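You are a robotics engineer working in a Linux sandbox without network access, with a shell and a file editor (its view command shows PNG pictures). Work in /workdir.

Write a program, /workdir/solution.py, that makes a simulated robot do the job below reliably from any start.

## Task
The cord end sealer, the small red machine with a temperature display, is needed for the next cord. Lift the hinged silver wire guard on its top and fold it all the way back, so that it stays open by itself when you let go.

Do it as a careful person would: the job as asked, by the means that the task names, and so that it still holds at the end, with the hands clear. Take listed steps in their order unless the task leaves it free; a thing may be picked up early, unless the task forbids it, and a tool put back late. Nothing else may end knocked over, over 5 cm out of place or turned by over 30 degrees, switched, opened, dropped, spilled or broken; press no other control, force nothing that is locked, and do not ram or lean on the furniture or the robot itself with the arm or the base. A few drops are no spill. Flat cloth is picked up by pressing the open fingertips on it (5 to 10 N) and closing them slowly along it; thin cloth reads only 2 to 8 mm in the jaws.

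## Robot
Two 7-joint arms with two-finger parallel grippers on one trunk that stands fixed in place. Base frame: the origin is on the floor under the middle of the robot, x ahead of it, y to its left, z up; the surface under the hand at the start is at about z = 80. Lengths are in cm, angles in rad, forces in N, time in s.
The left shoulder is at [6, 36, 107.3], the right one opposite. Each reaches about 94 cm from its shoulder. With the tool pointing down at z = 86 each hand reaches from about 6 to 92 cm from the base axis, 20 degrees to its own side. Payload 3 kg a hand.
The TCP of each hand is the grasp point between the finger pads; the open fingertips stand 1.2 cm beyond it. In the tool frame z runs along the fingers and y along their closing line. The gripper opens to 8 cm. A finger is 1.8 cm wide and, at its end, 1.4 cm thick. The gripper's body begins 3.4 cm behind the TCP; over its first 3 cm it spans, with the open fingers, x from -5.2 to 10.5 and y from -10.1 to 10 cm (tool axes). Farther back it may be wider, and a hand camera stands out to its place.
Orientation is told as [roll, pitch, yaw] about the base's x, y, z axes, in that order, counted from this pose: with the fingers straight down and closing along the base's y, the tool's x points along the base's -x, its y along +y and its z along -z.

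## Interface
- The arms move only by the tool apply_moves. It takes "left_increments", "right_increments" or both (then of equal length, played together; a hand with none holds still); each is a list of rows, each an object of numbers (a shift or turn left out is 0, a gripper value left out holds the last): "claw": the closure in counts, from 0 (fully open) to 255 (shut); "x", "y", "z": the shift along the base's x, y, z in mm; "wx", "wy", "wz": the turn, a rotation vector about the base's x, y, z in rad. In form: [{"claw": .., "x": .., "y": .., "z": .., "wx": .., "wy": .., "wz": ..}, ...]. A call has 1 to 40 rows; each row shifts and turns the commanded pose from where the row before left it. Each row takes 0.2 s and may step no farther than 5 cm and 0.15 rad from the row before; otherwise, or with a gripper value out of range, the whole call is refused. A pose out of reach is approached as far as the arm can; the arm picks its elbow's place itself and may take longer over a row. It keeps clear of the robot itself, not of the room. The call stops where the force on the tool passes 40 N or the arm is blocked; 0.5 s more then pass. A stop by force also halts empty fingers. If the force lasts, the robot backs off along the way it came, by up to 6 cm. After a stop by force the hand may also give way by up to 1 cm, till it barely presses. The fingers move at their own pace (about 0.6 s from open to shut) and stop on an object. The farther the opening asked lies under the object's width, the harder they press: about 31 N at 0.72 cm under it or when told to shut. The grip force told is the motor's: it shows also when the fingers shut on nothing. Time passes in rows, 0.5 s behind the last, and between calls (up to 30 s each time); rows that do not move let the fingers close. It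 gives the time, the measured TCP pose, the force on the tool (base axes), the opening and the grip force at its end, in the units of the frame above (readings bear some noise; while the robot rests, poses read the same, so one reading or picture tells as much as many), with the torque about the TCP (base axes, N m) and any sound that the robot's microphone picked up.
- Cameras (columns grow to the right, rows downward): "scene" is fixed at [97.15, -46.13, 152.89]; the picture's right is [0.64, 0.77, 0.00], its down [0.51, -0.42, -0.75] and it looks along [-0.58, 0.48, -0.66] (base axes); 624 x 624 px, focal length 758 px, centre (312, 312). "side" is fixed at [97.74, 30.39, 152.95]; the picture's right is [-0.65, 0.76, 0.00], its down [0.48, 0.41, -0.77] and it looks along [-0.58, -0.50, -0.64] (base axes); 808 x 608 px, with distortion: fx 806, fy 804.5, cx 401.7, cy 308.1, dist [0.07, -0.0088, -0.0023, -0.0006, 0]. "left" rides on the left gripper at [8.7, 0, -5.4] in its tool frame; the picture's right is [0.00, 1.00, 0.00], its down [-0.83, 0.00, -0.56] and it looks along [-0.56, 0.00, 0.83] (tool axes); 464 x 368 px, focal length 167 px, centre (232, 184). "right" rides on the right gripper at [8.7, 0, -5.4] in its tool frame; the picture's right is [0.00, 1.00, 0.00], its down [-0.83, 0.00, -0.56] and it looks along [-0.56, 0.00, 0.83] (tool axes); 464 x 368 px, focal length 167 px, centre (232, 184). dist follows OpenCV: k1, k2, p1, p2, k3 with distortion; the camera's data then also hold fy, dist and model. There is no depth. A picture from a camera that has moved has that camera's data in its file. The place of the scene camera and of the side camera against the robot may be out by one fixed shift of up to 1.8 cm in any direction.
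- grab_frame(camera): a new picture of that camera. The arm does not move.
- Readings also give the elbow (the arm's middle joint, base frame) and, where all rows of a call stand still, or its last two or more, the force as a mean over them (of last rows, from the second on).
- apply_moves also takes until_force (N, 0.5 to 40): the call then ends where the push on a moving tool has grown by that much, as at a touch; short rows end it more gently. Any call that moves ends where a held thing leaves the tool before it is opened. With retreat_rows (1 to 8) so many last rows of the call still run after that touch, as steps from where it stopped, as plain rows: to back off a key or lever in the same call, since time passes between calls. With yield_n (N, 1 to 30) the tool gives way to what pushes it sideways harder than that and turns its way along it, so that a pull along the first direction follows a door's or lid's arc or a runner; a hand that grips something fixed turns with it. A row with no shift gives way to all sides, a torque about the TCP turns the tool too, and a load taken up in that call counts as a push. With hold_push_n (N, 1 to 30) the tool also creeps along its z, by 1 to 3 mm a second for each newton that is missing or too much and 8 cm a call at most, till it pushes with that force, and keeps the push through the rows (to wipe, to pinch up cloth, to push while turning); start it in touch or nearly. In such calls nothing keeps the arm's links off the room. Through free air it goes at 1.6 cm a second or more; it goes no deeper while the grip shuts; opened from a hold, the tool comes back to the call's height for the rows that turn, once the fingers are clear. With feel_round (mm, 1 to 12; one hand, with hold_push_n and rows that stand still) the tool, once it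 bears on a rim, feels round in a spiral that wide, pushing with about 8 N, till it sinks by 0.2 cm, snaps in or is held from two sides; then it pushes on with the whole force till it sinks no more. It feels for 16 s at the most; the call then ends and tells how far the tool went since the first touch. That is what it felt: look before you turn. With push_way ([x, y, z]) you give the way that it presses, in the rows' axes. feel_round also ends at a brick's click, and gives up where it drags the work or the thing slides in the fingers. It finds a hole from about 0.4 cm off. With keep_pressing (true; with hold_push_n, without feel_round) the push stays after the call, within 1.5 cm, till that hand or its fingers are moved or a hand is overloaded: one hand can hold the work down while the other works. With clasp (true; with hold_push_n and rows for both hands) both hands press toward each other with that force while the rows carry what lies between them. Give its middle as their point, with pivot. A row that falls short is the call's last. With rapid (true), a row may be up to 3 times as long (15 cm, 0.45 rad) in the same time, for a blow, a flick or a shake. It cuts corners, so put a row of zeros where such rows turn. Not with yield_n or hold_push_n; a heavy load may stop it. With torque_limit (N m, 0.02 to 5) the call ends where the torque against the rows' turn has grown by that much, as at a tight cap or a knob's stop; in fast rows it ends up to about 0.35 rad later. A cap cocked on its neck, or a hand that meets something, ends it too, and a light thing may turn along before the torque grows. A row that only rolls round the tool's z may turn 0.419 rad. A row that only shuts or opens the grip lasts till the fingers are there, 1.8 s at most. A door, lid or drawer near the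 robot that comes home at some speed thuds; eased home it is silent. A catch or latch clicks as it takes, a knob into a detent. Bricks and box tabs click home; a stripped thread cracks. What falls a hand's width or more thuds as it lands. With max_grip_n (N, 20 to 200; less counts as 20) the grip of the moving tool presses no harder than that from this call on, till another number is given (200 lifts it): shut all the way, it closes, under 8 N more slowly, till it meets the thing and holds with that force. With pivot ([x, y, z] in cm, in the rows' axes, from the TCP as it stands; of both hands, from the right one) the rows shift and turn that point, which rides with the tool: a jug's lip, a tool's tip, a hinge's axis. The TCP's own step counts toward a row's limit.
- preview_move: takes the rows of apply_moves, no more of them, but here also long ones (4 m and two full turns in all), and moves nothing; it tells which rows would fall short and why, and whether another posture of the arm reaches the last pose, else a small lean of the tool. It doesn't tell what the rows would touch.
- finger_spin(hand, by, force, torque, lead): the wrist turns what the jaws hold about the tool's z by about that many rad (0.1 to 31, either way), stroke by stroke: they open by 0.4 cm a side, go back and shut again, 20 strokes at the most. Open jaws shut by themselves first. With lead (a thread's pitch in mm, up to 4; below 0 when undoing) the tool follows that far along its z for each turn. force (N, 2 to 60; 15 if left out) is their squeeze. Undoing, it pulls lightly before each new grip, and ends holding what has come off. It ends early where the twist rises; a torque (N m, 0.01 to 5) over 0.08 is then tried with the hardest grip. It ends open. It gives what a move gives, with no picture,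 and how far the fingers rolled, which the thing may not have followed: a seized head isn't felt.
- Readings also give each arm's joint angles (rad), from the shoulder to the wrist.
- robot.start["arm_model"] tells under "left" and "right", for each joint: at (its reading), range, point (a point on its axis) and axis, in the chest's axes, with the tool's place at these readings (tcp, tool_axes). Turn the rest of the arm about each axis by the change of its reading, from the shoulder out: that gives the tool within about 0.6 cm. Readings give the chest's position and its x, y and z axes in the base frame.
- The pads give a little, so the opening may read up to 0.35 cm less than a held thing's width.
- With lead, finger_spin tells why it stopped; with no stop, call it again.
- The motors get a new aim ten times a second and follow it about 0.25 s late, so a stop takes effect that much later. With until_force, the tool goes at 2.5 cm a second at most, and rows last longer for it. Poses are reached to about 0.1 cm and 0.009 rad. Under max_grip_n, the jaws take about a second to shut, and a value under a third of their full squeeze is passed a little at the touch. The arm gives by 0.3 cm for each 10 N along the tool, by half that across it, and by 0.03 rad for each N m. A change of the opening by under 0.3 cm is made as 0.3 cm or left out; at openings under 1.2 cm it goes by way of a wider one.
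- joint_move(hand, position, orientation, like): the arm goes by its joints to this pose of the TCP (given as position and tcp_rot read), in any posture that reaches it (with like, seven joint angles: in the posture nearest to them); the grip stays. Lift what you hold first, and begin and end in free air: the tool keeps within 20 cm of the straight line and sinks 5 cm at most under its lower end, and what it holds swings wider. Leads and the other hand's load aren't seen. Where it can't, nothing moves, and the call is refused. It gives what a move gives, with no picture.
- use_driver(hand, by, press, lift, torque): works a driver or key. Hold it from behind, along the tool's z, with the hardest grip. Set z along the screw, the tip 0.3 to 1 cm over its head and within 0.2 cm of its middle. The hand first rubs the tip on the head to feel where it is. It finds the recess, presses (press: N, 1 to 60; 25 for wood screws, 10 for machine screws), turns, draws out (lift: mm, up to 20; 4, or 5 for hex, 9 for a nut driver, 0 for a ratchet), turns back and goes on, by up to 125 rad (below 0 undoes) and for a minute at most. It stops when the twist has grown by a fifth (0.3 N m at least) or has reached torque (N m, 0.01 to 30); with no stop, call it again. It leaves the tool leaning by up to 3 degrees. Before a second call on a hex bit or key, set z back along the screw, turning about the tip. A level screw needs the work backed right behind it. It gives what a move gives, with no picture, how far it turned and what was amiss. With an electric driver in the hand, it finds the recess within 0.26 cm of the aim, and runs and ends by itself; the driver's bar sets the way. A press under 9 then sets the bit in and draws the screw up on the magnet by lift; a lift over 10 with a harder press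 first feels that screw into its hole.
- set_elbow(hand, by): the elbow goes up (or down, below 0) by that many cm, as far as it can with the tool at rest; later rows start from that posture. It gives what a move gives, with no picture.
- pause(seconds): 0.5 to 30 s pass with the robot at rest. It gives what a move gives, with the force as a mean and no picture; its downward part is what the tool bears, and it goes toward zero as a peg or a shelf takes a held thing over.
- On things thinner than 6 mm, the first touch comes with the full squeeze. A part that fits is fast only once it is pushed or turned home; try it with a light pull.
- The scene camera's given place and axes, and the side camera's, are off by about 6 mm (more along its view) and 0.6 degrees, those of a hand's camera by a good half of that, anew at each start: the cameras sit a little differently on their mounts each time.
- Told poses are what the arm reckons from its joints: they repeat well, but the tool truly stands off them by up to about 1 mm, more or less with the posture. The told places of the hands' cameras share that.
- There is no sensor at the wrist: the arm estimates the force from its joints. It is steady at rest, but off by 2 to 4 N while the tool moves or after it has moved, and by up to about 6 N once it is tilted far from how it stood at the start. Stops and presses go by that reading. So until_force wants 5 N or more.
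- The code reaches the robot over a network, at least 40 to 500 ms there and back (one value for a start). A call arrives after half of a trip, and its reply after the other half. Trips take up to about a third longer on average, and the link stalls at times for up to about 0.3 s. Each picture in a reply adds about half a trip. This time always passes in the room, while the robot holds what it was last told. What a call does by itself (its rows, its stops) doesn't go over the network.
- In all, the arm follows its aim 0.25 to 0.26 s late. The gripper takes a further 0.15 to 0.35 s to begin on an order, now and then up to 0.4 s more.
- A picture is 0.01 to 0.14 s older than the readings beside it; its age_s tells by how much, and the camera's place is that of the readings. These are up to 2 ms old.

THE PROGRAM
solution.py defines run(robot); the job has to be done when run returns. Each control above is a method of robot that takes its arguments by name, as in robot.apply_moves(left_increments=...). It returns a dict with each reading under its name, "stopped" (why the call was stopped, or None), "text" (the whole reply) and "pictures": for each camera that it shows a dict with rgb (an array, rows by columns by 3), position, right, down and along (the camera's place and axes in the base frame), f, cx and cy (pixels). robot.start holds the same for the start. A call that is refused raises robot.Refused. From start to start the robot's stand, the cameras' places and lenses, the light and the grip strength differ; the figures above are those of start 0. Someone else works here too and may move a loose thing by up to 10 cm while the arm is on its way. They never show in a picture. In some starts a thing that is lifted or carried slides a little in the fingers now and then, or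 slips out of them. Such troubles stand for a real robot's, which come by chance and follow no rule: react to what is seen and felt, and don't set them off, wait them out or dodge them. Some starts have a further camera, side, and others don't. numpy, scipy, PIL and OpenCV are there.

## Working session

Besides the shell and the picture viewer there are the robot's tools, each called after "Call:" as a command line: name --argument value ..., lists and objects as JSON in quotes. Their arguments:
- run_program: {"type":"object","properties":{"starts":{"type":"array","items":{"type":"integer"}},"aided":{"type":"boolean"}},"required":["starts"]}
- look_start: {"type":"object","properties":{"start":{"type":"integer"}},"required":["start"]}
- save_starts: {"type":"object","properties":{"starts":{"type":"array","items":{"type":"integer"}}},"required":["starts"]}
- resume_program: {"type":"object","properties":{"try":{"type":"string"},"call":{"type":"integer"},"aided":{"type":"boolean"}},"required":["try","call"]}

Start 0 reads:
clock: 0.0
left_position: [51.34, 14.71, 113.31]
left_tcp_rot: [0.0, 0.0, 0.0]
left_wrist_force: [0.0, 0.0, 0.0]
left_moment: [0.0, 0.0, 0.0]
left_opening: 8.01
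left_grasp_force: 0.1
left_joint angles: [0.34, -0.182, 0.093, 2.112, 0.017, 1.21, 0.424]
left_elbow: [8.01, 34.49, 139.91]
right_position: [44.0, -29.85, 116.77]
right_tcp_rot: [0.002, 0.0, -0.003]
right_wrist_force: [0.0, 0.0, 0.0]
right_moment: [0.0, 0.0, 0.0]
right_opening: 8.01
right_grasp_force: 0.0
right_joint angles: [0.065, -0.555, 0.077, 2.361, 0.044, 1.332, 0.122]
right_elbow: [-3.69, -36.0, 138.5]
chest position: [0.01, -0.0, 107.3]
chest axes: [[1.0, 0.0, 0.0], [0.0, 1.0, 0.0], [0.0, 0.0, 1.0]]
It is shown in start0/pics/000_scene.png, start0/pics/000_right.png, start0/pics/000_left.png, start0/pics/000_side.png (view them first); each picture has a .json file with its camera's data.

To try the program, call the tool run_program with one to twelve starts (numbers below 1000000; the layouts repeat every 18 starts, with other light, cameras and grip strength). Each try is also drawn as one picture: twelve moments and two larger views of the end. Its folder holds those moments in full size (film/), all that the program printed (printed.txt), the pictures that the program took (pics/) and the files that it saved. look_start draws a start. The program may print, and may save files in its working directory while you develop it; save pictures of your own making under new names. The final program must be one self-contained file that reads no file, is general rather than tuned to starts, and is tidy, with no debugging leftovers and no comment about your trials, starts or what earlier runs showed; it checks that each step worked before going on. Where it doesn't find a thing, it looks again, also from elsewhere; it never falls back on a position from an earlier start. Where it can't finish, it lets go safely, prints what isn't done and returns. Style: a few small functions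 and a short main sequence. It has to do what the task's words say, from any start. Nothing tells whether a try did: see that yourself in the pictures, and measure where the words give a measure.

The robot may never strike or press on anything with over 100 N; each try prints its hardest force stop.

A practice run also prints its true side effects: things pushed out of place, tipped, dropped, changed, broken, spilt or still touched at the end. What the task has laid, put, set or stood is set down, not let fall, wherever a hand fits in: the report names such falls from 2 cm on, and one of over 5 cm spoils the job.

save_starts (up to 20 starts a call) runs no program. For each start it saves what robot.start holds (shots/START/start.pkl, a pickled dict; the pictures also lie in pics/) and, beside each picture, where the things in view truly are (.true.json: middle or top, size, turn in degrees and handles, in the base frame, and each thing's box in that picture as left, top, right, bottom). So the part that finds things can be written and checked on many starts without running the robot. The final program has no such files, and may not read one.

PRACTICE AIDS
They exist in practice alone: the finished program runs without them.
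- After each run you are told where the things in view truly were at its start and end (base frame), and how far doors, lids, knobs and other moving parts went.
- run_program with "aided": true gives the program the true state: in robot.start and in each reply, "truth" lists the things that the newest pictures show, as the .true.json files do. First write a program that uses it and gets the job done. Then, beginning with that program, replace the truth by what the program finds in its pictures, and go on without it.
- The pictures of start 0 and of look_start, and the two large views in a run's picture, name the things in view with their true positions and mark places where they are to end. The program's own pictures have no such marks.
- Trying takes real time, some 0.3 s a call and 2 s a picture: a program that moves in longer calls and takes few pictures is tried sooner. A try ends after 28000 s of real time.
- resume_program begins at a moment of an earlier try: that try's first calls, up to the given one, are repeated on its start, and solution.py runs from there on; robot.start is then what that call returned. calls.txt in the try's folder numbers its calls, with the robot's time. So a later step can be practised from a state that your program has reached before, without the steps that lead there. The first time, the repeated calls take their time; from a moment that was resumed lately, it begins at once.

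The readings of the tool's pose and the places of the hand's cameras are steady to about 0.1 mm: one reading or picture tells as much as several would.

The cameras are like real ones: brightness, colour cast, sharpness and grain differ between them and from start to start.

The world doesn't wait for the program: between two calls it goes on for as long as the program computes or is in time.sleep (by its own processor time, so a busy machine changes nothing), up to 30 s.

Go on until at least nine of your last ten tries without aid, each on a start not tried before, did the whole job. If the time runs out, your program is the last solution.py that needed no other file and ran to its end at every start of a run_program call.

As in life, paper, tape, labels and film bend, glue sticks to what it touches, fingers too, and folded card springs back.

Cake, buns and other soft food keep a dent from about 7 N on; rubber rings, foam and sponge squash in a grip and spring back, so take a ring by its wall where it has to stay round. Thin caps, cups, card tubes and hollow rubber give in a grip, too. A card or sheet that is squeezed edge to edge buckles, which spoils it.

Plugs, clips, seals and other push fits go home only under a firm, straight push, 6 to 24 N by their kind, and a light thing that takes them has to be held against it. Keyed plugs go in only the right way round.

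```bash
cd /workdir; ls -laR . | head -50; for f in start0/pics/*.json; do echo $f; cat $f; echo; done
```

```text
.:
total 16
drwxr-xr-x  4 agent agent 4096 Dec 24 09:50 .
drwxr-xr-x 22 root  root  4096 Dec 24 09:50 ..
drwxr-xr-x  2 agent agent 4096 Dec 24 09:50 pics
drwxr-xr-x  3 agent agent 4096 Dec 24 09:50 start0

./pics:
total 8
drwxr-xr-x 2 agent agent 4096 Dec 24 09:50 .
drwxr-xr-x 4 agent agent 4096 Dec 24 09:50 ..

./start0:
total 12
drwxr-xr-x 3 agent agent 4096 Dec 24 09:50 .
drwxr-xr-x 4 agent agent 4096 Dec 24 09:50 ..
drwxr-xr-x 2 agent agent 4096 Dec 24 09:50 pics

./start0/pics:
total 1584
drwxr-xr-x 2 agent agent   4096 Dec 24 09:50 .
drwxr-xr-x 3 agent agent   4096 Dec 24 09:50 ..
-rw-r--r-- 1 agent agent    193 Jan  1  1970 000_left.json
-rw-r--r-- 1 agent agent 251265 Jan  1  1970 000_left.png
-rw-r--r-- 1 agent agent    194 Jan  1  1970 000_right.json
-rw-r--r-- 1 agent agent 253719 Jan  1  1970 000_right.png
-rw-r--r-- 1 agent agent    194 Jan  1  1970 000_scene.json
-rw-r--r-- 1 agent agent 520643 Jan  1  1970 000_scene.png
-rw-r--r-- 1 agent agent    273 Jan  1  1970 000_side.json
-rw-r--r-- 1 agent agent 565089 Jan  1  1970 000_side.png
start0/pics/000_left.json
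{"position": [42.56, 14.72, 118.59], "right": [0.0009, 1.0, 0.0009], "down": [0.8269, -0.0013, 0.5624], "along": [0.5624, 0.0002, -0.8269], "f": 167.1, "cx": 232.0, "cy": 184.0, "age_s": 0.041}
start0/pics/000_right.json
{"position": [35.37, -29.86, 122.09], "right": [0.004, 1.0, 0.0022], "down": [0.8262, -0.0045, 0.5632], "along": [0.5632, -0.0004, -0.8262], "f": 167.1, "cx": 232.0, "cy": 184.0, "age_s": 0.018}
start0/pics/000_scene.json
{"position": [97.15, -46.13, 152.89], "right": [0.6371, 0.7708, 0.0], "down": [0.5095, -0.4211, -0.7504], "along": [-0.5784, 0.4781, -0.661], "f": 758.2, "cx": 312.0, "cy": 312.0, "age_s": 0.04}
start0/pics/000_side.json
{"position": [97.74, 30.39, 152.95], "right": [-0.6525, 0.7578, 0.0], "down": [0.4818, 0.4148, -0.7719], "along": [-0.585, -0.5036, -0.6357], "f": 806.0, "cx": 401.7, "cy": 308.1, "fy": 804.5, "dist": [0.07, -0.0088, -0.0023, -0.0006, 0], "model": "radial", "age_s": 0.015}
```

View /workdir/start0/pics/000_scene.png

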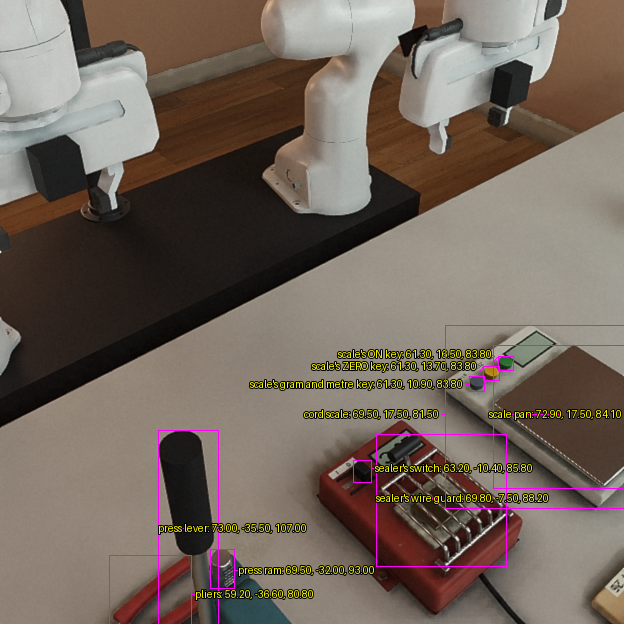

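View /workdir/start0/pics/000_side.png

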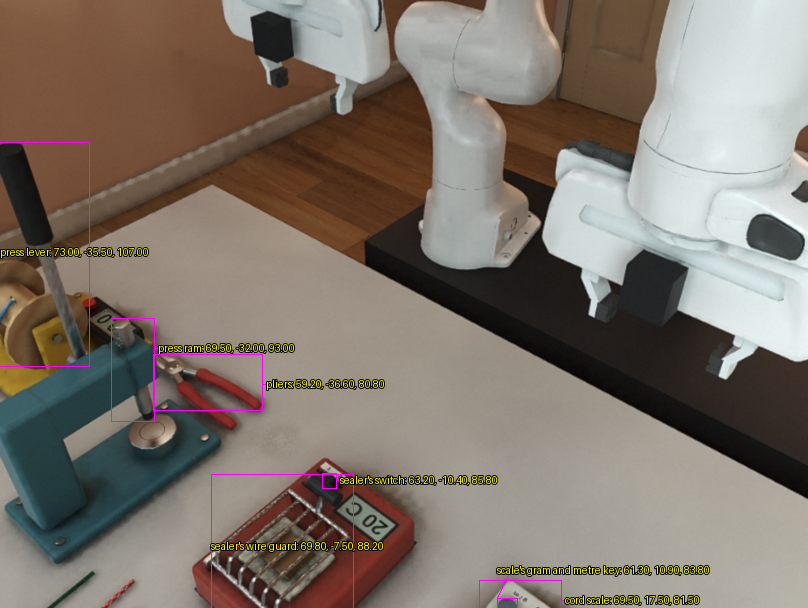

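View /workdir/start0/pics/000_left.png

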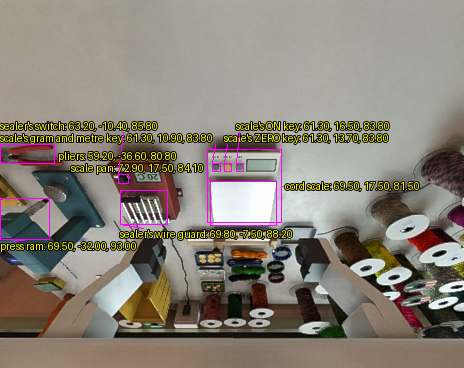

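View /workdir/start0/pics/000_right.png

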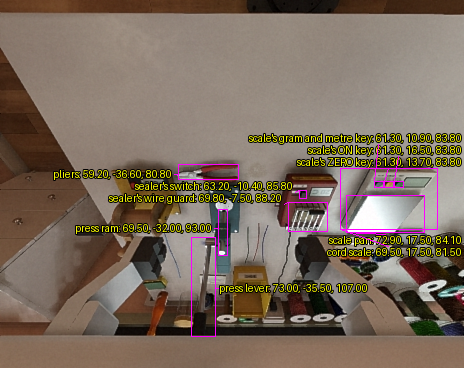

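Call:
save_starts --starts '[0,1,2,3,4,5,6,7,8,9,10,11,12,13,14,15,16,17]'

```text
shots/0: start.pkl, pics/000_scene.true.json, pics/000_right.true.json, pics/000_left.true.json, pics/000_side.true.json
shots/1: start.pkl, pics/000_scene.true.json, pics/000_right.true.json, pics/000_left.true.json, pics/000_side.true.json
shots/2: start.pkl, pics/000_scene.true.json, pics/000_right.true.json, pics/000_left.true.json, pics/000_side.true.json
shots/3: start.pkl, pics/000_scene.true.json, pics/000_right.true.json, pics/000_left.true.json, pics/000_side.true.json
shots/4: start.pkl, pics/000_scene.true.json, pics/000_right.true.json, pics/000_left.true.json, pics/000_side.true.json
shots/5: start.pkl, pics/000_scene.true.json, pics/000_right.true.json, pics/000_left.true.json, pics/000_side.true.json
shots/6: start.pkl, pics/000_scene.true.json, pics/000_right.true.json, pics/000_left.true.json, pics/000_side.true.json
shots/7: start.pkl, pics/000_scene.true.json, pics/000_right.true.json, pics/000_left.true.json, pics/000_side.true.json
shots/8: start.pkl, pics/000_scene.true.json, pics/000_right.true.json, pics/000_left.true.json, pics/000_side.true.json
shots/9: start.pkl, pics/000_scene.true.json, pics/000_right.true.json, pics/000_left.true.json, pics/000_side.true.json
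shots/10: start.pkl, pics/000_scene.true.json, pics/000_right.true.json, pics/000_left.true.json, pics/000_side.true.json
shots/11: start.pkl, pics/000_scene.true.json, pics/000_right.true.json, pics/000_left.true.json, pics/000_side.true.json
shots/12: start.pkl, pics/000_scene.true.json, pics/000_right.true.json, pics/000_left.true.json, pics/000_side.true.json
shots/13: start.pkl, pics/000_scene.true.json, pics/000_right.true.json, pics/000_left.true.json, pics/000_side.true.json
shots/14: start.pkl, pics/000_scene.true.json, pics/000_right.true.json, pics/000_left.true.json, pics/000_side.true.json
shots/15: start.pkl, pics/000_scene.true.json, pics/000_right.true.json, pics/000_left.true.json, pics/000_side.true.json
shots/16: start.pkl, pics/000_scene.true.json, pics/000_right.true.json, pics/000_left.true.json, pics/000_side.true.json
shots/17: start.pkl, pics/000_scene.true.json, pics/000_right.true.json, pics/000_left.true.json, pics/000_side.true.json
```

```bash
cd /workdir; ls -R shots/0; cat shots/0/pics/000_scene.true.json; echo; python3 -c "
import pickle
d=pickle.load(open('shots/0/start.pkl','rb'))
for k,v in d.items():
    if k=='pictures':
        for c,p in v.items(): print(c,{a:(b if a!='rgb' else b.shape) for a,b in p.items()})
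    else: print(k,v)
"; nproc; python3 -V; python3 -c "import cv2,scipy,numpy;print(cv2.__version__,scipy.__version__,numpy.__version__)"
```

```text
shots/0:
pics
start.pkl

shots/0/pics:
000_left.json
000_left.png
000_left.true.json
000_right.json
000_right.png
000_right.true.json
000_scene.json
000_scene.png
000_scene.true.json
000_side.json
000_side.png
000_side.true.json
{"time_s": 0.0, "things": [{"name": "sealer's wire guard", "centre": [69.8, -7.5, 88.2], "handles": [[66.1, -7.5, 90.1]], "moves": "turns", "axis": [0.0, 1.0, 0.0], "pivot": [76.5, -7.5, 85.9], "now": -0.0, "shut_open": [0.0, 105.0], "box": [376, 434, 506, 566]}, {"name": "press lever", "centre": [73.0, -35.5, 107.0], "handles": [[73.0, -35.5, 115.0]], "moves": "turns", "axis": [0.0, -1.0, 0.0], "pivot": [73.0, -35.5, 94.2], "now": -0.0, "shut_open": [0.0, 72.0], "box": [158, 430, 218, 624]}, {"name": "scale's ZERO key", "centre": [61.3, 13.7, 83.8], "handles": [[61.3, 13.7, 84.1]], "moves": "slides", "axis": [0.0, 0.0, -1.0], "now": -0.0, "shut_open": [0.0, 0.4], "box": [483, 366, 499, 380]}, {"name": "scale's ON key", "centre": [61.3, 16.5, 83.8], "handles": [[61.3, 16.5, 84.1]], "moves": "slides", "axis": [0.0, 0.0, -1.0], "now": -0.0, "shut_open": [0.0, 0.4], "box": [498, 356, 513, 370]}, {"name": "scale's gram and metre key", "centre": [61.3, 10.9, 83.8], "handles": [[61.3, 10.9, 84.1]], "moves": "slides", "axis": [0.0, 0.0, -1.0], "now": -0.0, "shut_open": [0.0, 0.4], "box": [469, 376, 484, 391]}, {"name": "press ram", "centre": [69.5, -32.0, 93.0], "moves": "slides", "axis": [0.0, 0.0, -1.0], "now": 0.0, "shut_open": [-0.1, 2.4], "box": [210, 549, 234, 588]}, {"name": "scale pan", "centre": [72.9, 17.5, 84.1], "moves": "slides", "axis": [0.0, 0.0, -1.0], "now": -0.0, "shut_open": [-0.2, 0.8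], "box": [493, 345, 624, 488]}, {"name": "cord scale", "centre": [69.5, 17.5, 81.5], "size": [17.0, 23.0, 3.0], "yaw": -90.0, "tilt": 0, "foot_top_z": [80.0, 83.0], "box": [445, 325, 624, 508]}, {"name": "sealer's switch", "centre": [63.2, -10.4, 85.8], "handles": [[63.2, -10.4, 86.0]], "moves": "slides", "axis": [0.0, -1.0, 0.0], "now": 0.0, "shut_open": [0.0, 1.6], "box": [353, 460, 371, 482]}, {"name": "pliers", "centre": [59.2, -36.6, 80.8], "size": [17.3, 4.0, 1.6], "yaw": -87.0, "tilt": 1, "foot_top_z": [79.8, 81.7], "handles": [[59.8, -32.6, 80.7]], "box": [109, 555, 191, 624]}]}
stopped None
text clock: 0.0
left_position: [51.34, 14.71, 113.31]
left_tcp_rot: [0.0, 0.0, 0.0]
left_wrist_force: [0.0, 0.0, 0.0]
left_moment: [0.0, 0.0, 0.0]
left_opening: 8.01
left_grasp_force: 0.1
left_joint angles: [0.34, -0.182, 0.093, 2.112, 0.017, 1.21, 0.424]
left_elbow: [8.01, 34.49, 139.91]
right_position: [44.0, -29.85, 116.77]
right_tcp_rot: [0.002, 0.0, -0.003]
right_wrist_force: [0.0, 0.0, 0.0]
right_moment: [0.0, 0.0, 0.0]
right_opening: 8.01
right_grasp_force: 0.0
right_joint angles: [0.065, -0.555, 0.077, 2.361, 0.044, 1.332, 0.122]
right_elbow: [-3.69, -36.0, 138.5]
chest position: [0.01, -0.0, 107.3]
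chest axes: [[1.0, 0.0, 0.0], [0.0, 1.0, 0.0], [0.0, 0.0, 1.0]]
clock 0.0
left_position [51.34, 14.71, 113.31]
left_tcp_rot [0.0, 0.0, 0.0]
left_wrist_force [0.0, 0.0, 0.0]
left_moment [0.0, 0.0, 0.0]
left_opening 8.01
left_grasp_force 0.1
left_joint angles [0.34, -0.182, 0.093, 2.112, 0.017, 1.21, 0.424]
left_elbow [8.01, 34.49, 139.91]
right_position [44.0, -29.85, 116.77]
right_tcp_rot [0.002, 0.0, -0.003]
right_wrist_force [0.0, 0.0, 0.0]
right_moment [0.0, 0.0, 0.0]
right_opening 8.01
right_grasp_force 0.0
right_joint angles [0.065, -0.555, 0.077, 2.361, 0.044, 1.332, 0.122]
right_elbow [-3.69, -36.0, 138.5]
chest position [0.01, -0.0, 107.3]
chest axes [[1.0, 0.0, 0.0], [0.0, 1.0, 0.0], [0.0, 0.0, 1.0]]
scene {'position': array([ 97.15, -46.13, 152.89]), 'right': array([0.6371, 0.7708, 0.    ]), 'down': array([ 0.5095, -0.4211, -0.7504]), 'along': array([-0.5784,  0.4781, -0.661 ]), 'f': 758.2, 'cx': 312.0, 'cy': 312.0, 'age_s': 0.04, 'rgb': (624, 624, 3)}
right {'position': array([ 35.37, -29.86, 122.09]), 'right': array([0.004 , 1.    , 0.0022]), 'down': array([ 0.8262, -0.0045,  0.5632]), 'along': array([ 5.632e-01, -4.000e-04, -8.262e-01]), 'f': 167.1, 'cx': 232.0, 'cy': 184.0, 'age_s': 0.018, 'rgb': (368, 464, 3)}
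left {'position': array([ 42.56,  14.72, 118.59]), 'right': array([9.e-04, 1.e+00, 9.e-04]), 'down': array([ 0.8269, -0.0013,  0.5624]), 'along': array([ 5.624e-01,  2.000e-04, -8.269e-01]), 'f': 167.1, 'cx': 232.0, 'cy': 184.0, 'age_s': 0.041, 'rgb': (368, 464, 3)}
side {'position': array([ 97.74,  30.39, 152.95]), 'right': array([-0.6525,  0.7578,  0.    ]), 'down': array([ 0.4818,  0.4148, -0.7719]), 'along': array([-0.585 , -0.5036, -0.6357]), 'f': 806.0, 'cx': 401.7, 'cy': 308.1, 'fy': 804.5, 'dist': array([ 0.07  , -0.0088, -0.0023, -0.0006,  0.    ]), 'model': 'radial', 'age_s': 0.015, 'rgb': (608, 808, 3)}
arm_model {'left': {'at': [0.34034, -0.18134, 0.0925, 2.11272, 0.0178, 1.21004, 0.42464], 'range': [[-2.86234, 2.86234], [-1.72788, 1.72788], [-2.86234, 2.86234], [0.10472, 3.03687], [-2.86234, 2.86234], [-0.57596, 3.12414], [-3.64774, 2.07694]], 'point': [[6.0, 36.0, 0.0], [6.0, 36.0, 0.0], [0.63, 37.9, 31.08], [7.99, 34.49, 32.56], [43.31, 18.34, 26.71], [43.31, 18.34, 26.71], [51.32, 14.72, 16.0]], 'axis': [[0.0, 0.0, -1.0], [0.3338, 0.9427, 0.0], [0.1701, -0.0602, -0.9836], [0.4179, 0.9083, 0.0167], [-0.8523, 0.3857, 0.3534], [0.4123, 0.9111, -0.0001], [0.0004, -0.0001, 1.0]], 'slides': [False, False, False, False, False, False, False], 'tcp': [51.32, 14.72, 6.0], 'tool_axes': [[-1.0, 0.0003, 0.0004], [0.0003, 1.0, 0.0001], [-0.0004, 0.0001, -1.0]]}, 'right': {'at': [0.06388, -0.55449, 0.07767, 2.36195, 0.04363, 1.33256, 0.1227], 'range': [[-2.86234, 2.86234], [-1.72788, 1.72788], [-2.86234, 2.86234], [0.10472, 3.03687], [-2.86234, 2.86234], [-0.57596, 3.12414], [-3.64774, 2.07694]], 'point': [[6.0, -36.0, 0.0], [6.0, -36.0, 0.0], [-10.6, -37.06, 26.87], [-3.66, -35.98, 31.2], [35.27, -30.93, 30.16], [35.27, -30.93, 30.16], [44.01, -29.87, 19.46]], 'axis':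 [[0.0, 0.0, 1.0], [-0.0638, 0.998, 0.0], [-0.5254, -0.0336, 0.8502], [-0.1294, 0.9907, -0.0408], [0.9648, 0.1163, -0.2357], [-0.1194, 0.9929, 0.0015], [0.0001, 0.0015, -1.0]], 'slides': [False, False, False, False, False, False, False], 'tcp': [44.01, -29.85, 9.46], 'tool_axes': [[-1.0, 0.003, -0.0001], [0.003, 1.0, 0.0015], [0.0001, 0.0015, -1.0]]}}
2
Python 3.13.15
4.12.0 1.16.1 2.3.5
```

```bash
cd /workdir; cat > summ.py <<'E'
import pickle,json,glob,sys
import numpy as np
for s in range(18):
    d=pickle.load(open(f'shots/{s}/start.pkl','rb'))
    th={}
    for f in glob.glob(f'shots/{s}/pics/*.true.json'):
        for t in json.load(open(f))['things']: th[t['name']]=t
    print(s,'L',d['left_position'],d['left_tcp_rot'],'R',d['right_position'],d['right_tcp_rot'],list(d['pictures']),d['chest position'])
    for n,t in th.items():
        if 'guard' in n or 'switch' in n or 'lever' in n or n=='cord scale': print('    ',n,{k:v for k,v in t.items() if k not in('name','box','moves')})
    print('    others:',[n for n in th])
E
python3 summ.py
python3 -c "
from PIL import Image
import pickle
for cam,w,h in (('scene',416,416),('left',464,368),('right',464,368)):
  for part in (0,1):
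    im=Image.new('RGB',(w*3,h*3))
    for i in range(9):
        d=pickle.load(open(f'shots/{part*9+i}/start.pkl','rb'))
        im.paste(Image.fromarray(d['pictures'][cam]['rgb']).resize((w,h)),((i%3)*w,(i//3)*h))
    im.save(f'/tmp/m_{cam}{part}.png')
"
```

```text
0 L [51.34, 14.71, 113.31] [0.0, 0.0, 0.0] R [44.0, -29.85, 116.77] [0.002, 0.0, -0.003] ['scene', 'right', 'left', 'side'] [0.01, -0.0, 107.3]
     sealer's wire guard {'centre': [69.8, -7.5, 88.2], 'handles': [[66.1, -7.5, 90.1]], 'axis': [0.0, 1.0, 0.0], 'pivot': [76.5, -7.5, 85.9], 'now': -0.0, 'shut_open': [0.0, 105.0]}
     press lever {'centre': [73.0, -35.5, 107.0], 'handles': [[73.0, -35.5, 115.0]], 'axis': [0.0, -1.0, 0.0], 'pivot': [73.0, -35.5, 94.2], 'now': -0.0, 'shut_open': [0.0, 72.0]}
     cord scale {'centre': [69.5, 17.5, 81.5], 'size': [17.0, 23.0, 3.0], 'yaw': -90.0, 'tilt': 0, 'foot_top_z': [80.0, 83.0]}
     sealer's switch {'centre': [63.2, -10.4, 85.8], 'handles': [[63.2, -10.4, 86.0]], 'axis': [0.0, -1.0, 0.0], 'now': 0.0, 'shut_open': [0.0, 1.6]}
    others: ["sealer's wire guard", 'press lever', "scale's ZERO key", "scale's ON key", "scale's gram and metre key", 'press ram', 'scale pan', 'cord scale', "sealer's switch", 'pliers']
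1 L [63.61, 18.49, 118.51] [0.0, -0.002, 0.0] R [50.7, -25.18, 119.47] [0.002, 0.0, -0.002] ['scene', 'right', 'left', 'side'] [0.01, -0.02, 107.31]
     sealer's wire guard {'centre': [64.8, -2.5, 88.2], 'handles': [[61.1, -2.5, 90.1]], 'axis': [0.0, 1.0, 0.0], 'pivot': [71.5, -2.5, 85.9], 'now': -0.0, 'shut_open': [0.0, 105.0]}
     press lever {'centre': [68.0, -30.5, 107.0], 'handles': [[68.0, -30.5, 115.0]], 'axis': [0.0, -1.0, 0.0], 'pivot': [68.0, -30.5, 94.2], 'now': -0.0, 'shut_open': [0.0, 72.0]}
     cord scale {'centre': [64.5, 22.5, 81.5], 'size': [17.0, 23.0, 3.0], 'yaw': -90.0, 'tilt': 0, 'foot_top_z': [80.0, 83.0]}
     sealer's switch {'centre': [58.2, -5.4, 85.8], 'handles': [[58.2, -5.4, 86.0]], 'axis': [0.0, -1.0, 0.0], 'now': 0.0, 'shut_open': [0.0, 1.6]}
    others: ["sealer's wire guard", 'press lever', 'press ram', 'scale pan', "scale's ZERO key", "scale's gram and metre key", "scale's ON key", 'cord scale', 'pliers', "jig's thumb screw", "sealer's switch", "jig's sliding post", "winder's crank", 'bracelet jig', "counter's reset key"]
2 L [54.09, 22.71, 118.33] [0.002, 0.0, -0.002] R [50.99, -27.63, 115.58] [0.0, 0.0, 0.0] ['scene', 'right', 'left', 'side'] [-0.0, -0.0, 107.29]
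     sealer's wire guard {'centre': [69.8, -2.5, 88.2], 'handles': [[66.1, -2.5, 90.1]], 'axis': [0.0, 1.0, 0.0], 'pivot': [76.5, -2.5, 85.9], 'now': -0.0, 'shut_open': [0.0, 105.0]}
     press lever {'centre': [73.0, -30.5, 107.0], 'handles': [[73.0, -30.5, 115.0]], 'axis': [0.0, -1.0, 0.0], 'pivot': [73.0, -30.5, 94.2], 'now': -0.0, 'shut_open': [0.0, 72.0]}
     sealer's switch {'centre': [63.2, -5.4, 85.8], 'handles': [[63.2, -5.4, 86.0]], 'axis': [0.0, -1.0, 0.0], 'now': 0.0, 'shut_open': [0.0, 1.6]}
     cord scale {'centre': [69.5, 22.5, 81.5], 'size': [17.0, 23.0, 3.0], 'yaw': -90.0, 'tilt': 0, 'foot_top_z': [80.0, 83.0]}
    others: ["sealer's wire guard", 'press lever', 'press ram', "scale's ON key", "scale's ZERO key", 'pliers', "scale's gram and metre key", "sealer's switch", 'scale pan', 'cord scale', "winder's crank", "counter's reset key"]
3 L [65.11, 25.06, 115.21] [0.0, -0.002, 0.0] R [51.28, -16.16, 111.96] [0.0, 0.0, 0.0] ['scene', 'right', 'left', 'side'] [0.0, -0.0, 107.3]
     sealer's wire guard {'centre': [74.8, 2.5, 88.2], 'handles': [[71.1, 2.5, 90.1]], 'axis': [0.0, 1.0, 0.0], 'pivot': [81.5, 2.5, 85.9], 'now': -0.0, 'shut_open': [0.0, 105.0]}
     press lever {'centre': [78.0, -25.5, 107.0], 'handles': [[78.0, -25.5, 115.0]], 'axis': [0.0, -1.0, 0.0], 'pivot': [78.0, -25.5, 94.2], 'now': -0.0, 'shut_open': [0.0, 72.0]}
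     sealer's switch {'centre': [68.2, -0.4, 85.8], 'handles': [[68.2, -0.4, 86.0]], 'axis': [0.0, -1.0, 0.0], 'now': 0.0, 'shut_open': [0.0, 1.6]}
     cord scale {'centre': [74.5, 27.5, 81.5], 'size': [17.0, 23.0, 3.0], 'yaw': -90.0, 'tilt': 0, 'foot_top_z': [80.0, 83.0]}
    others: ["sealer's wire guard", 'press lever', 'press ram', "scale's ZERO key", "scale's ON key", "scale's gram and metre key", 'scale pan', 'pliers', "sealer's switch", 'cord scale', "jig's thumb screw", "counter's reset key", "winder's crank", "jig's sliding post"]
4 L [68.01, 14.94, 114.6] [0.0, 0.0, 0.0] R [60.5, -26.81, 111.18] [0.0, 0.0, 0.0] ['scene', 'right', 'left', 'side'] [0.01, -0.01, 107.29]
     sealer's wire guard {'centre': [69.8, -7.5, 88.2], 'handles': [[66.1, -7.5, 90.1]], 'axis': [0.0, 1.0, 0.0], 'pivot': [76.5, -7.5, 85.9], 'now': -0.0, 'shut_open': [0.0, 105.0]}
     press lever {'centre': [73.0, -35.5, 107.0], 'handles': [[73.0, -35.5, 115.0]], 'axis': [0.0, -1.0, 0.0], 'pivot': [73.0, -35.5, 94.2], 'now': -0.0, 'shut_open': [0.0, 72.0]}
     sealer's switch {'centre': [63.2, -10.4, 85.8], 'handles': [[63.2, -10.4, 86.0]], 'axis': [0.0, -1.0, 0.0], 'now': 0.0, 'shut_open': [0.0, 1.6]}
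     cord scale {'centre': [69.5, 17.5, 81.5], 'size': [17.0, 23.0, 3.0], 'yaw': -90.0, 'tilt': 0, 'foot_top_z': [80.0, 83.0]}
    others: ["sealer's wire guard", 'press lever', 'press ram', "sealer's switch", 'scale pan', "scale's ZERO key", "scale's ON key", 'pliers', "scale's gram and metre key", 'cord scale', "jig's thumb screw", "winder's crank", "jig's sliding post", "counter's reset key", 'bracelet jig']
5 L [56.12, 20.34, 119.63] [0.0, 0.0, 0.0] R [60.14, -29.54, 119.51] [0.0, -0.002, 0.0] ['scene', 'right', 'left', 'side'] [0.01, 0.01, 107.29]
     sealer's wire guard {'centre': [64.8, -2.5, 88.2], 'handles': [[61.1, -2.5, 90.1]], 'axis': [0.0, 1.0, 0.0], 'pivot': [71.5, -2.5, 85.9], 'now': -0.0, 'shut_open': [0.0, 105.0]}
     press lever {'centre': [68.0, -30.5, 107.0], 'handles': [[68.0, -30.5, 115.0]], 'axis': [0.0, -1.0, 0.0], 'pivot': [68.0, -30.5, 94.2], 'now': -0.0, 'shut_open': [0.0, 72.0]}
     cord scale {'centre': [64.5, 22.5, 81.5], 'size': [17.0, 23.0, 3.0], 'yaw': -90.0, 'tilt': 0, 'foot_top_z': [80.0, 83.0]}
     sealer's switch {'centre': [58.2, -5.4, 85.8], 'handles': [[58.2, -5.4, 86.0]], 'axis': [0.0, -1.0, 0.0], 'now': 0.0, 'shut_open': [0.0, 1.6]}
    others: ["sealer's wire guard", 'press lever', 'press ram', "scale's ON key", "scale's ZERO key", "scale's gram and metre key", 'scale pan', "winder's crank", 'cord scale', 'pliers', "sealer's switch", "counter's reset key"]
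6 L [53.36, 19.71, 112.52] [0.0, 0.0, 0.0] R [62.27, -26.73, 114.99] [0.0, 0.0, 0.0] ['scene', 'right', 'left', 'side'] [0.0, -0.01, 107.31]
     sealer's wire guard {'centre': [69.8, -2.5, 88.2], 'handles': [[66.1, -2.5, 90.1]], 'axis': [0.0, 1.0, 0.0], 'pivot': [76.5, -2.5, 85.9], 'now': -0.0, 'shut_open': [0.0, 105.0]}
     press lever {'centre': [73.0, -30.5, 107.0], 'handles': [[73.0, -30.5, 115.0]], 'axis': [0.0, -1.0, 0.0], 'pivot': [73.0, -30.5, 94.2], 'now': -0.0, 'shut_open': [0.0, 72.0]}
     cord scale {'centre': [69.5, 22.5, 81.5], 'size': [17.0, 23.0, 3.0], 'yaw': -90.0, 'tilt': 0, 'foot_top_z': [80.0, 83.0]}
     sealer's switch {'centre': [63.2, -5.4, 85.8], 'handles': [[63.2, -5.4, 86.0]], 'axis': [0.0, -1.0, 0.0], 'now': 0.0, 'shut_open': [0.0, 1.6]}
    others: ["sealer's wire guard", 'press lever', 'press ram', "scale's ZERO key", "scale's ON key", "scale's gram and metre key", 'scale pan', 'pliers', 'cord scale', "sealer's switch", "winder's crank", "counter's reset key"]
7 L [58.86, 30.09, 120.68] [0.0, 0.0, 0.0] R [48.6, -24.53, 118.78] [0.0, 0.0, -0.002] ['scene', 'right', 'left', 'side'] [0.01, -0.0, 107.31]
     sealer's wire guard {'centre': [74.8, 2.5, 88.2], 'handles': [[71.1, 2.5, 90.1]], 'axis': [0.0, 1.0, 0.0], 'pivot': [81.5, 2.5, 85.9], 'now': -0.0, 'shut_open': [0.0, 105.0]}
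     press lever {'centre': [78.0, -25.5, 107.0], 'handles': [[78.0, -25.5, 115.0]], 'axis': [0.0, -1.0, 0.0], 'pivot': [78.0, -25.5, 94.2], 'now': -0.0, 'shut_open': [0.0, 72.0]}
     cord scale {'centre': [74.5, 27.5, 81.5], 'size': [17.0, 23.0, 3.0], 'yaw': -90.0, 'tilt': 0, 'foot_top_z': [80.0, 83.0]}
    others: ["sealer's wire guard", 'press lever', 'press ram', "scale's ON key", "scale's ZERO key", "scale's gram and metre key", 'pliers', 'scale pan', 'cord scale', "counter's reset key"]
8 L [64.82, 21.77, 112.64] [0.0, 0.0, 0.0] R [51.69, -31.41, 119.06] [-0.002, 0.002, -0.002] ['scene', 'right', 'left', 'side'] [-0.0, 0.01, 107.3]
     sealer's wire guard {'centre': [69.8, -7.5, 88.2], 'handles': [[66.1, -7.5, 90.1]], 'axis': [0.0, 1.0, 0.0], 'pivot': [76.5, -7.5, 85.9], 'now': -0.0, 'shut_open': [0.0, 105.0]}
     press lever {'centre': [73.0, -35.5, 107.0], 'handles': [[73.0, -35.5, 115.0]], 'axis': [0.0, -1.0, 0.0], 'pivot': [73.0, -35.5, 94.2], 'now': -0.0, 'shut_open': [0.0, 72.0]}
     cord scale {'centre': [69.5, 17.5, 81.5], 'size': [17.0, 23.0, 3.0], 'yaw': -90.0, 'tilt': 0, 'foot_top_z': [80.0, 83.0]}
     sealer's switch {'centre': [63.2, -10.4, 85.8], 'handles': [[63.2, -10.4, 86.0]], 'axis': [0.0, -1.0, 0.0], 'now': 0.0, 'shut_open': [0.0, 1.6]}
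    others: ["sealer's wire guard", 'press lever', "scale's ON key", 'scale pan', "scale's ZERO key", "scale's gram and metre key", 'press ram', 'cord scale', "jig's thumb screw", 'pliers', "sealer's switch", "jig's sliding post", 'bracelet jig', "winder's crank", 'grey weighing dish', "counter's reset key"]
9 L [59.74, 25.3, 111.85] [0.0, -0.002, 0.002] R [53.27, -20.34, 119.76] [0.002, -0.002, -0.002] ['scene', 'right', 'left', 'side'] [0.01, -0.01, 107.31]
     sealer's wire guard {'centre': [64.8, -2.5, 88.2], 'handles': [[61.1, -2.5, 90.1]], 'axis': [0.0, 1.0, 0.0], 'pivot': [71.5, -2.5, 85.9], 'now': -0.0, 'shut_open': [0.0, 105.0]}
     press lever {'centre': [68.0, -30.5, 107.0], 'handles': [[68.0, -30.5, 115.0]], 'axis': [0.0, -1.0, 0.0], 'pivot': [68.0, -30.5, 94.2], 'now': -0.0, 'shut_open': [0.0, 72.0]}
     cord scale {'centre': [64.5, 22.5, 81.5], 'size': [17.0, 23.0, 3.0], 'yaw': -90.0, 'tilt': 0, 'foot_top_z': [80.0, 83.0]}
     sealer's switch {'centre': [58.2, -5.4, 85.8], 'handles': [[58.2, -5.4, 86.0]], 'axis': [0.0, -1.0, 0.0], 'now': 0.0, 'shut_open': [0.0, 1.6]}
    others: ["sealer's wire guard", 'press lever', "scale's ON key", "scale's ZERO key", 'scale pan', 'press ram', "scale's gram and metre key", 'cord scale', "sealer's switch", "jig's thumb screw", "jig's sliding post", 'pliers', 'bracelet jig', 'grey weighing dish', "winder's crank"]
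10 L [48.97, 18.85, 115.79] [0.0, 0.0, 0.0] R [47.9, -20.88, 116.73] [0.0, 0.0, 0.0] ['scene', 'right', 'left', 'side'] [-0.0, 0.02, 107.31]
     sealer's wire guard {'centre': [69.8, -2.5, 88.2], 'handles': [[66.1, -2.5, 90.1]], 'axis': [0.0, 1.0, 0.0], 'pivot': [76.5, -2.5, 85.9], 'now': -0.0, 'shut_open': [0.0, 105.0]}
     press lever {'centre': [73.0, -30.5, 107.0], 'handles': [[73.0, -30.5, 115.0]], 'axis': [0.0, -1.0, 0.0], 'pivot': [73.0, -30.5, 94.2], 'now': -0.0, 'shut_open': [0.0, 72.0]}
     sealer's switch {'centre': [63.2, -5.4, 85.8], 'handles': [[63.2, -5.4, 86.0]], 'axis': [0.0, -1.0, 0.0], 'now': 0.0, 'shut_open': [0.0, 1.6]}
     cord scale {'centre': [69.5, 22.5, 81.5], 'size': [17.0, 23.0, 3.0], 'yaw': -90.0, 'tilt': 0, 'foot_top_z': [80.0, 83.0]}
    others: ["sealer's wire guard", 'press lever', 'press ram', "scale's ZERO key", "scale's ON key", "scale's gram and metre key", "sealer's switch", 'pliers', 'scale pan', 'cord scale']
11 L [58.41, 26.49, 117.47] [0.0, 0.0, 0.0] R [53.85, -20.69, 120.57] [-0.002, 0.003, 0.0] ['scene', 'right', 'left', 'side'] [-0.0, -0.01, 107.31]
     sealer's wire guard {'centre': [74.8, 2.5, 88.2], 'handles': [[71.1, 2.5, 90.1]], 'axis': [0.0, 1.0, 0.0], 'pivot': [81.5, 2.5, 85.9], 'now': -0.0, 'shut_open': [0.0, 105.0]}
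     press lever {'centre': [78.0, -25.5, 107.0], 'handles': [[78.0, -25.5, 115.0]], 'axis': [0.0, -1.0, 0.0], 'pivot': [78.0, -25.5, 94.2], 'now': -0.0, 'shut_open': [0.0, 72.0]}
     cord scale {'centre': [74.5, 27.5, 81.5], 'size': [17.0, 23.0, 3.0], 'yaw': -90.0, 'tilt': 0, 'foot_top_z': [80.0, 83.0]}
     sealer's switch {'centre': [68.2, -0.4, 85.8], 'handles': [[68.2, -0.4, 86.0]], 'axis': [0.0, -1.0, 0.0], 'now': 0.0, 'shut_open': [0.0, 1.6]}
    others: ["sealer's wire guard", 'press lever', 'press ram', "scale's ON key", "scale's ZERO key", "scale's gram and metre key", 'scale pan', 'cord scale', 'pliers', "sealer's switch"]
12 L [54.19, 16.69, 115.49] [0.0, 0.0, 0.0] R [59.57, -34.78, 120.3] [0.0, 0.0, 0.0] ['scene', 'right', 'left', 'side'] [0.0, 0.02, 107.3]
     sealer's wire guard {'centre': [64.8, -2.5, 88.2], 'handles': [[61.1, -2.5, 90.1]], 'axis': [0.0, 1.0, 0.0], 'pivot': [71.5, -2.5, 85.9], 'now': -0.0, 'shut_open': [0.0, 105.0]}
     press lever {'centre': [68.0, -30.5, 107.0], 'handles': [[68.0, -30.5, 115.0]], 'axis': [0.0, -1.0, 0.0], 'pivot': [68.0, -30.5, 94.2], 'now': -0.0, 'shut_open': [0.0, 72.0]}
     cord scale {'centre': [64.5, 22.5, 81.5], 'size': [17.0, 23.0, 3.0], 'yaw': -90.0, 'tilt': 0, 'foot_top_z': [80.0, 83.0]}
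     sealer's switch {'centre': [58.2, -5.4, 85.8], 'handles': [[58.2, -5.4, 86.0]], 'axis': [0.0, -1.0, 0.0], 'now': 0.0, 'shut_open': [0.0, 1.6]}
    others: ["sealer's wire guard", 'press lever', 'press ram', "scale's gram and metre key", "scale's ZERO key", "scale's ON key", 'scale pan', "winder's crank", 'cord scale', "sealer's switch", "counter's reset key", 'pliers', "jig's thumb screw"]
13 L [51.05, 24.0, 114.09] [-0.002, 0.002, 0.002] R [50.62, -29.06, 117.01] [0.0, 0.0, 0.0] ['scene', 'right', 'left', 'side'] [-0.01, 0.0, 107.29]
     sealer's wire guard {'centre': [69.8, -2.5, 88.2], 'handles': [[66.1, -2.5, 90.1]], 'axis': [0.0, 1.0, 0.0], 'pivot': [76.5, -2.5, 85.9], 'now': -0.0, 'shut_open': [0.0, 105.0]}
     press lever {'centre': [73.0, -30.5, 107.0], 'handles': [[73.0, -30.5, 115.0]], 'axis': [0.0, -1.0, 0.0], 'pivot': [73.0, -30.5, 94.2], 'now': -0.0, 'shut_open': [0.0, 72.0]}
     cord scale {'centre': [69.5, 22.5, 81.5], 'size': [17.0, 23.0, 3.0], 'yaw': -90.0, 'tilt': 0, 'foot_top_z': [80.0, 83.0]}
     sealer's switch {'centre': [63.2, -5.4, 85.8], 'handles': [[63.2, -5.4, 86.0]], 'axis': [0.0, -1.0, 0.0], 'now': 0.0, 'shut_open': [0.0, 1.6]}
    others: ["sealer's wire guard", 'press lever', 'press ram', "scale's ON key", "scale's ZERO key", "scale's gram and metre key", 'scale pan', 'pliers', 'cord scale', "winder's crank", "sealer's switch", "counter's reset key"]
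14 L [57.02, 26.16, 114.4] [0.0, 0.0, 0.0] R [56.19, -24.8, 120.9] [0.0, 0.0, 0.0] ['scene', 'right', 'left', 'side'] [-0.0, 0.0, 107.3]
     sealer's wire guard {'centre': [74.8, 2.5, 88.2], 'handles': [[71.1, 2.5, 90.1]], 'axis': [0.0, 1.0, 0.0], 'pivot': [81.5, 2.5, 85.9], 'now': -0.0, 'shut_open': [0.0, 105.0]}
     press lever {'centre': [78.0, -25.5, 107.0], 'handles': [[78.0, -25.5, 115.0]], 'axis': [0.0, -1.0, 0.0], 'pivot': [78.0, -25.5, 94.2], 'now': -0.0, 'shut_open': [0.0, 72.0]}
     cord scale {'centre': [74.5, 27.5, 81.5], 'size': [17.0, 23.0, 3.0], 'yaw': -90.0, 'tilt': 0, 'foot_top_z': [80.0, 83.0]}
     sealer's switch {'centre': [68.2, -0.4, 85.8], 'handles': [[68.2, -0.4, 86.0]], 'axis': [0.0, -1.0, 0.0], 'now': 0.0, 'shut_open': [0.0, 1.6]}
    others: ["sealer's wire guard", 'press lever', "scale's ON key", "scale's ZERO key", "scale's gram and metre key", 'press ram', 'scale pan', 'cord scale', "sealer's switch", 'pliers', "winder's crank", "counter's reset key"]
15 L [57.15, 20.89, 114.21] [0.0, 0.0, 0.0] R [47.98, -19.43, 113.75] [0.0, 0.0, 0.0] ['scene', 'right', 'left', 'side'] [0.02, -0.02, 107.29]
     sealer's wire guard {'centre': [64.8, -2.5, 88.2], 'handles': [[61.1, -2.5, 90.1]], 'axis': [0.0, 1.0, 0.0], 'pivot': [71.5, -2.5, 85.9], 'now': -0.0, 'shut_open': [0.0, 105.0]}
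     press lever {'centre': [68.0, -30.5, 107.0], 'handles': [[68.0, -30.5, 115.0]], 'axis': [0.0, -1.0, 0.0], 'pivot': [68.0, -30.5, 94.2], 'now': -0.0, 'shut_open': [0.0, 72.0]}
     sealer's switch {'centre': [58.2, -5.4, 85.8], 'handles': [[58.2, -5.4, 86.0]], 'axis': [0.0, -1.0, 0.0], 'now': 0.0, 'shut_open': [0.0, 1.6]}
     cord scale {'centre': [64.5, 22.5, 81.5], 'size': [17.0, 23.0, 3.0], 'yaw': -90.0, 'tilt': 0, 'foot_top_z': [80.0, 83.0]}
    others: ["sealer's wire guard", 'press lever', 'press ram', "scale's ON key", "scale's ZERO key", "scale's gram and metre key", 'scale pan', "sealer's switch", 'cord scale', 'pliers', "jig's thumb screw", "jig's sliding post", "winder's crank", 'bracelet jig', "counter's reset key"]
16 L [47.01, 22.46, 116.95] [0.0, 0.0, 0.0] R [64.76, -23.81, 115.68] [0.0, 0.002, 0.002] ['scene', 'right', 'left', 'side'] [0.01, 0.0, 107.28]
     sealer's wire guard {'centre': [69.8, -2.5, 88.2], 'handles': [[66.1, -2.5, 90.1]], 'axis': [0.0, 1.0, 0.0], 'pivot': [76.5, -2.5, 85.9], 'now': -0.0, 'shut_open': [0.0, 105.0]}
     press lever {'centre': [73.0, -30.5, 107.0], 'handles': [[73.0, -30.5, 115.0]], 'axis': [0.0, -1.0, 0.0], 'pivot': [73.0, -30.5, 94.2], 'now': -0.0, 'shut_open': [0.0, 72.0]}
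     sealer's switch {'centre': [63.2, -5.4, 85.8], 'handles': [[63.2, -5.4, 86.0]], 'axis': [0.0, -1.0, 0.0], 'now': 0.0, 'shut_open': [0.0, 1.6]}
     cord scale {'centre': [69.5, 22.5, 81.5], 'size': [17.0, 23.0, 3.0], 'yaw': -90.0, 'tilt': 0, 'foot_top_z': [80.0, 83.0]}
    others: ["sealer's wire guard", 'press lever', 'press ram', "sealer's switch", 'pliers', "scale's ON key", "scale's ZERO key", "scale's gram and metre key", "winder's crank", 'scale pan', 'cord scale', "counter's reset key"]
17 L [46.01, 26.95, 111.91] [0.0, 0.0, -0.004] R [51.28, -23.0, 112.1] [0.0, 0.002, 0.0] ['scene', 'right', 'left', 'side'] [-0.01, 0.0, 107.29]
     sealer's wire guard {'centre': [74.8, 2.5, 88.2], 'handles': [[71.1, 2.5, 90.1]], 'axis': [0.0, 1.0, 0.0], 'pivot': [81.5, 2.5, 85.9], 'now': -0.0, 'shut_open': [0.0, 105.0]}
     press lever {'centre': [78.0, -25.5, 107.0], 'handles': [[78.0, -25.5, 115.0]], 'axis': [0.0, -1.0, 0.0], 'pivot': [78.0, -25.5, 94.2], 'now': -0.0, 'shut_open': [0.0, 72.0]}
     sealer's switch {'centre': [68.2, -0.4, 85.8], 'handles': [[68.2, -0.4, 86.0]], 'axis': [0.0, -1.0, 0.0], 'now': 0.0, 'shut_open': [0.0, 1.6]}
     cord scale {'centre': [74.5, 27.5, 81.5], 'size': [17.0, 23.0, 3.0], 'yaw': -90.0, 'tilt': 0, 'foot_top_z': [80.0, 83.0]}
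    others: ["sealer's wire guard", 'press lever', 'press ram', 'pliers', "scale's ON key", "scale's ZERO key", "scale's gram and metre key", "sealer's switch", "counter's reset key", "winder's crank", 'cord scale', 'scale pan']
```

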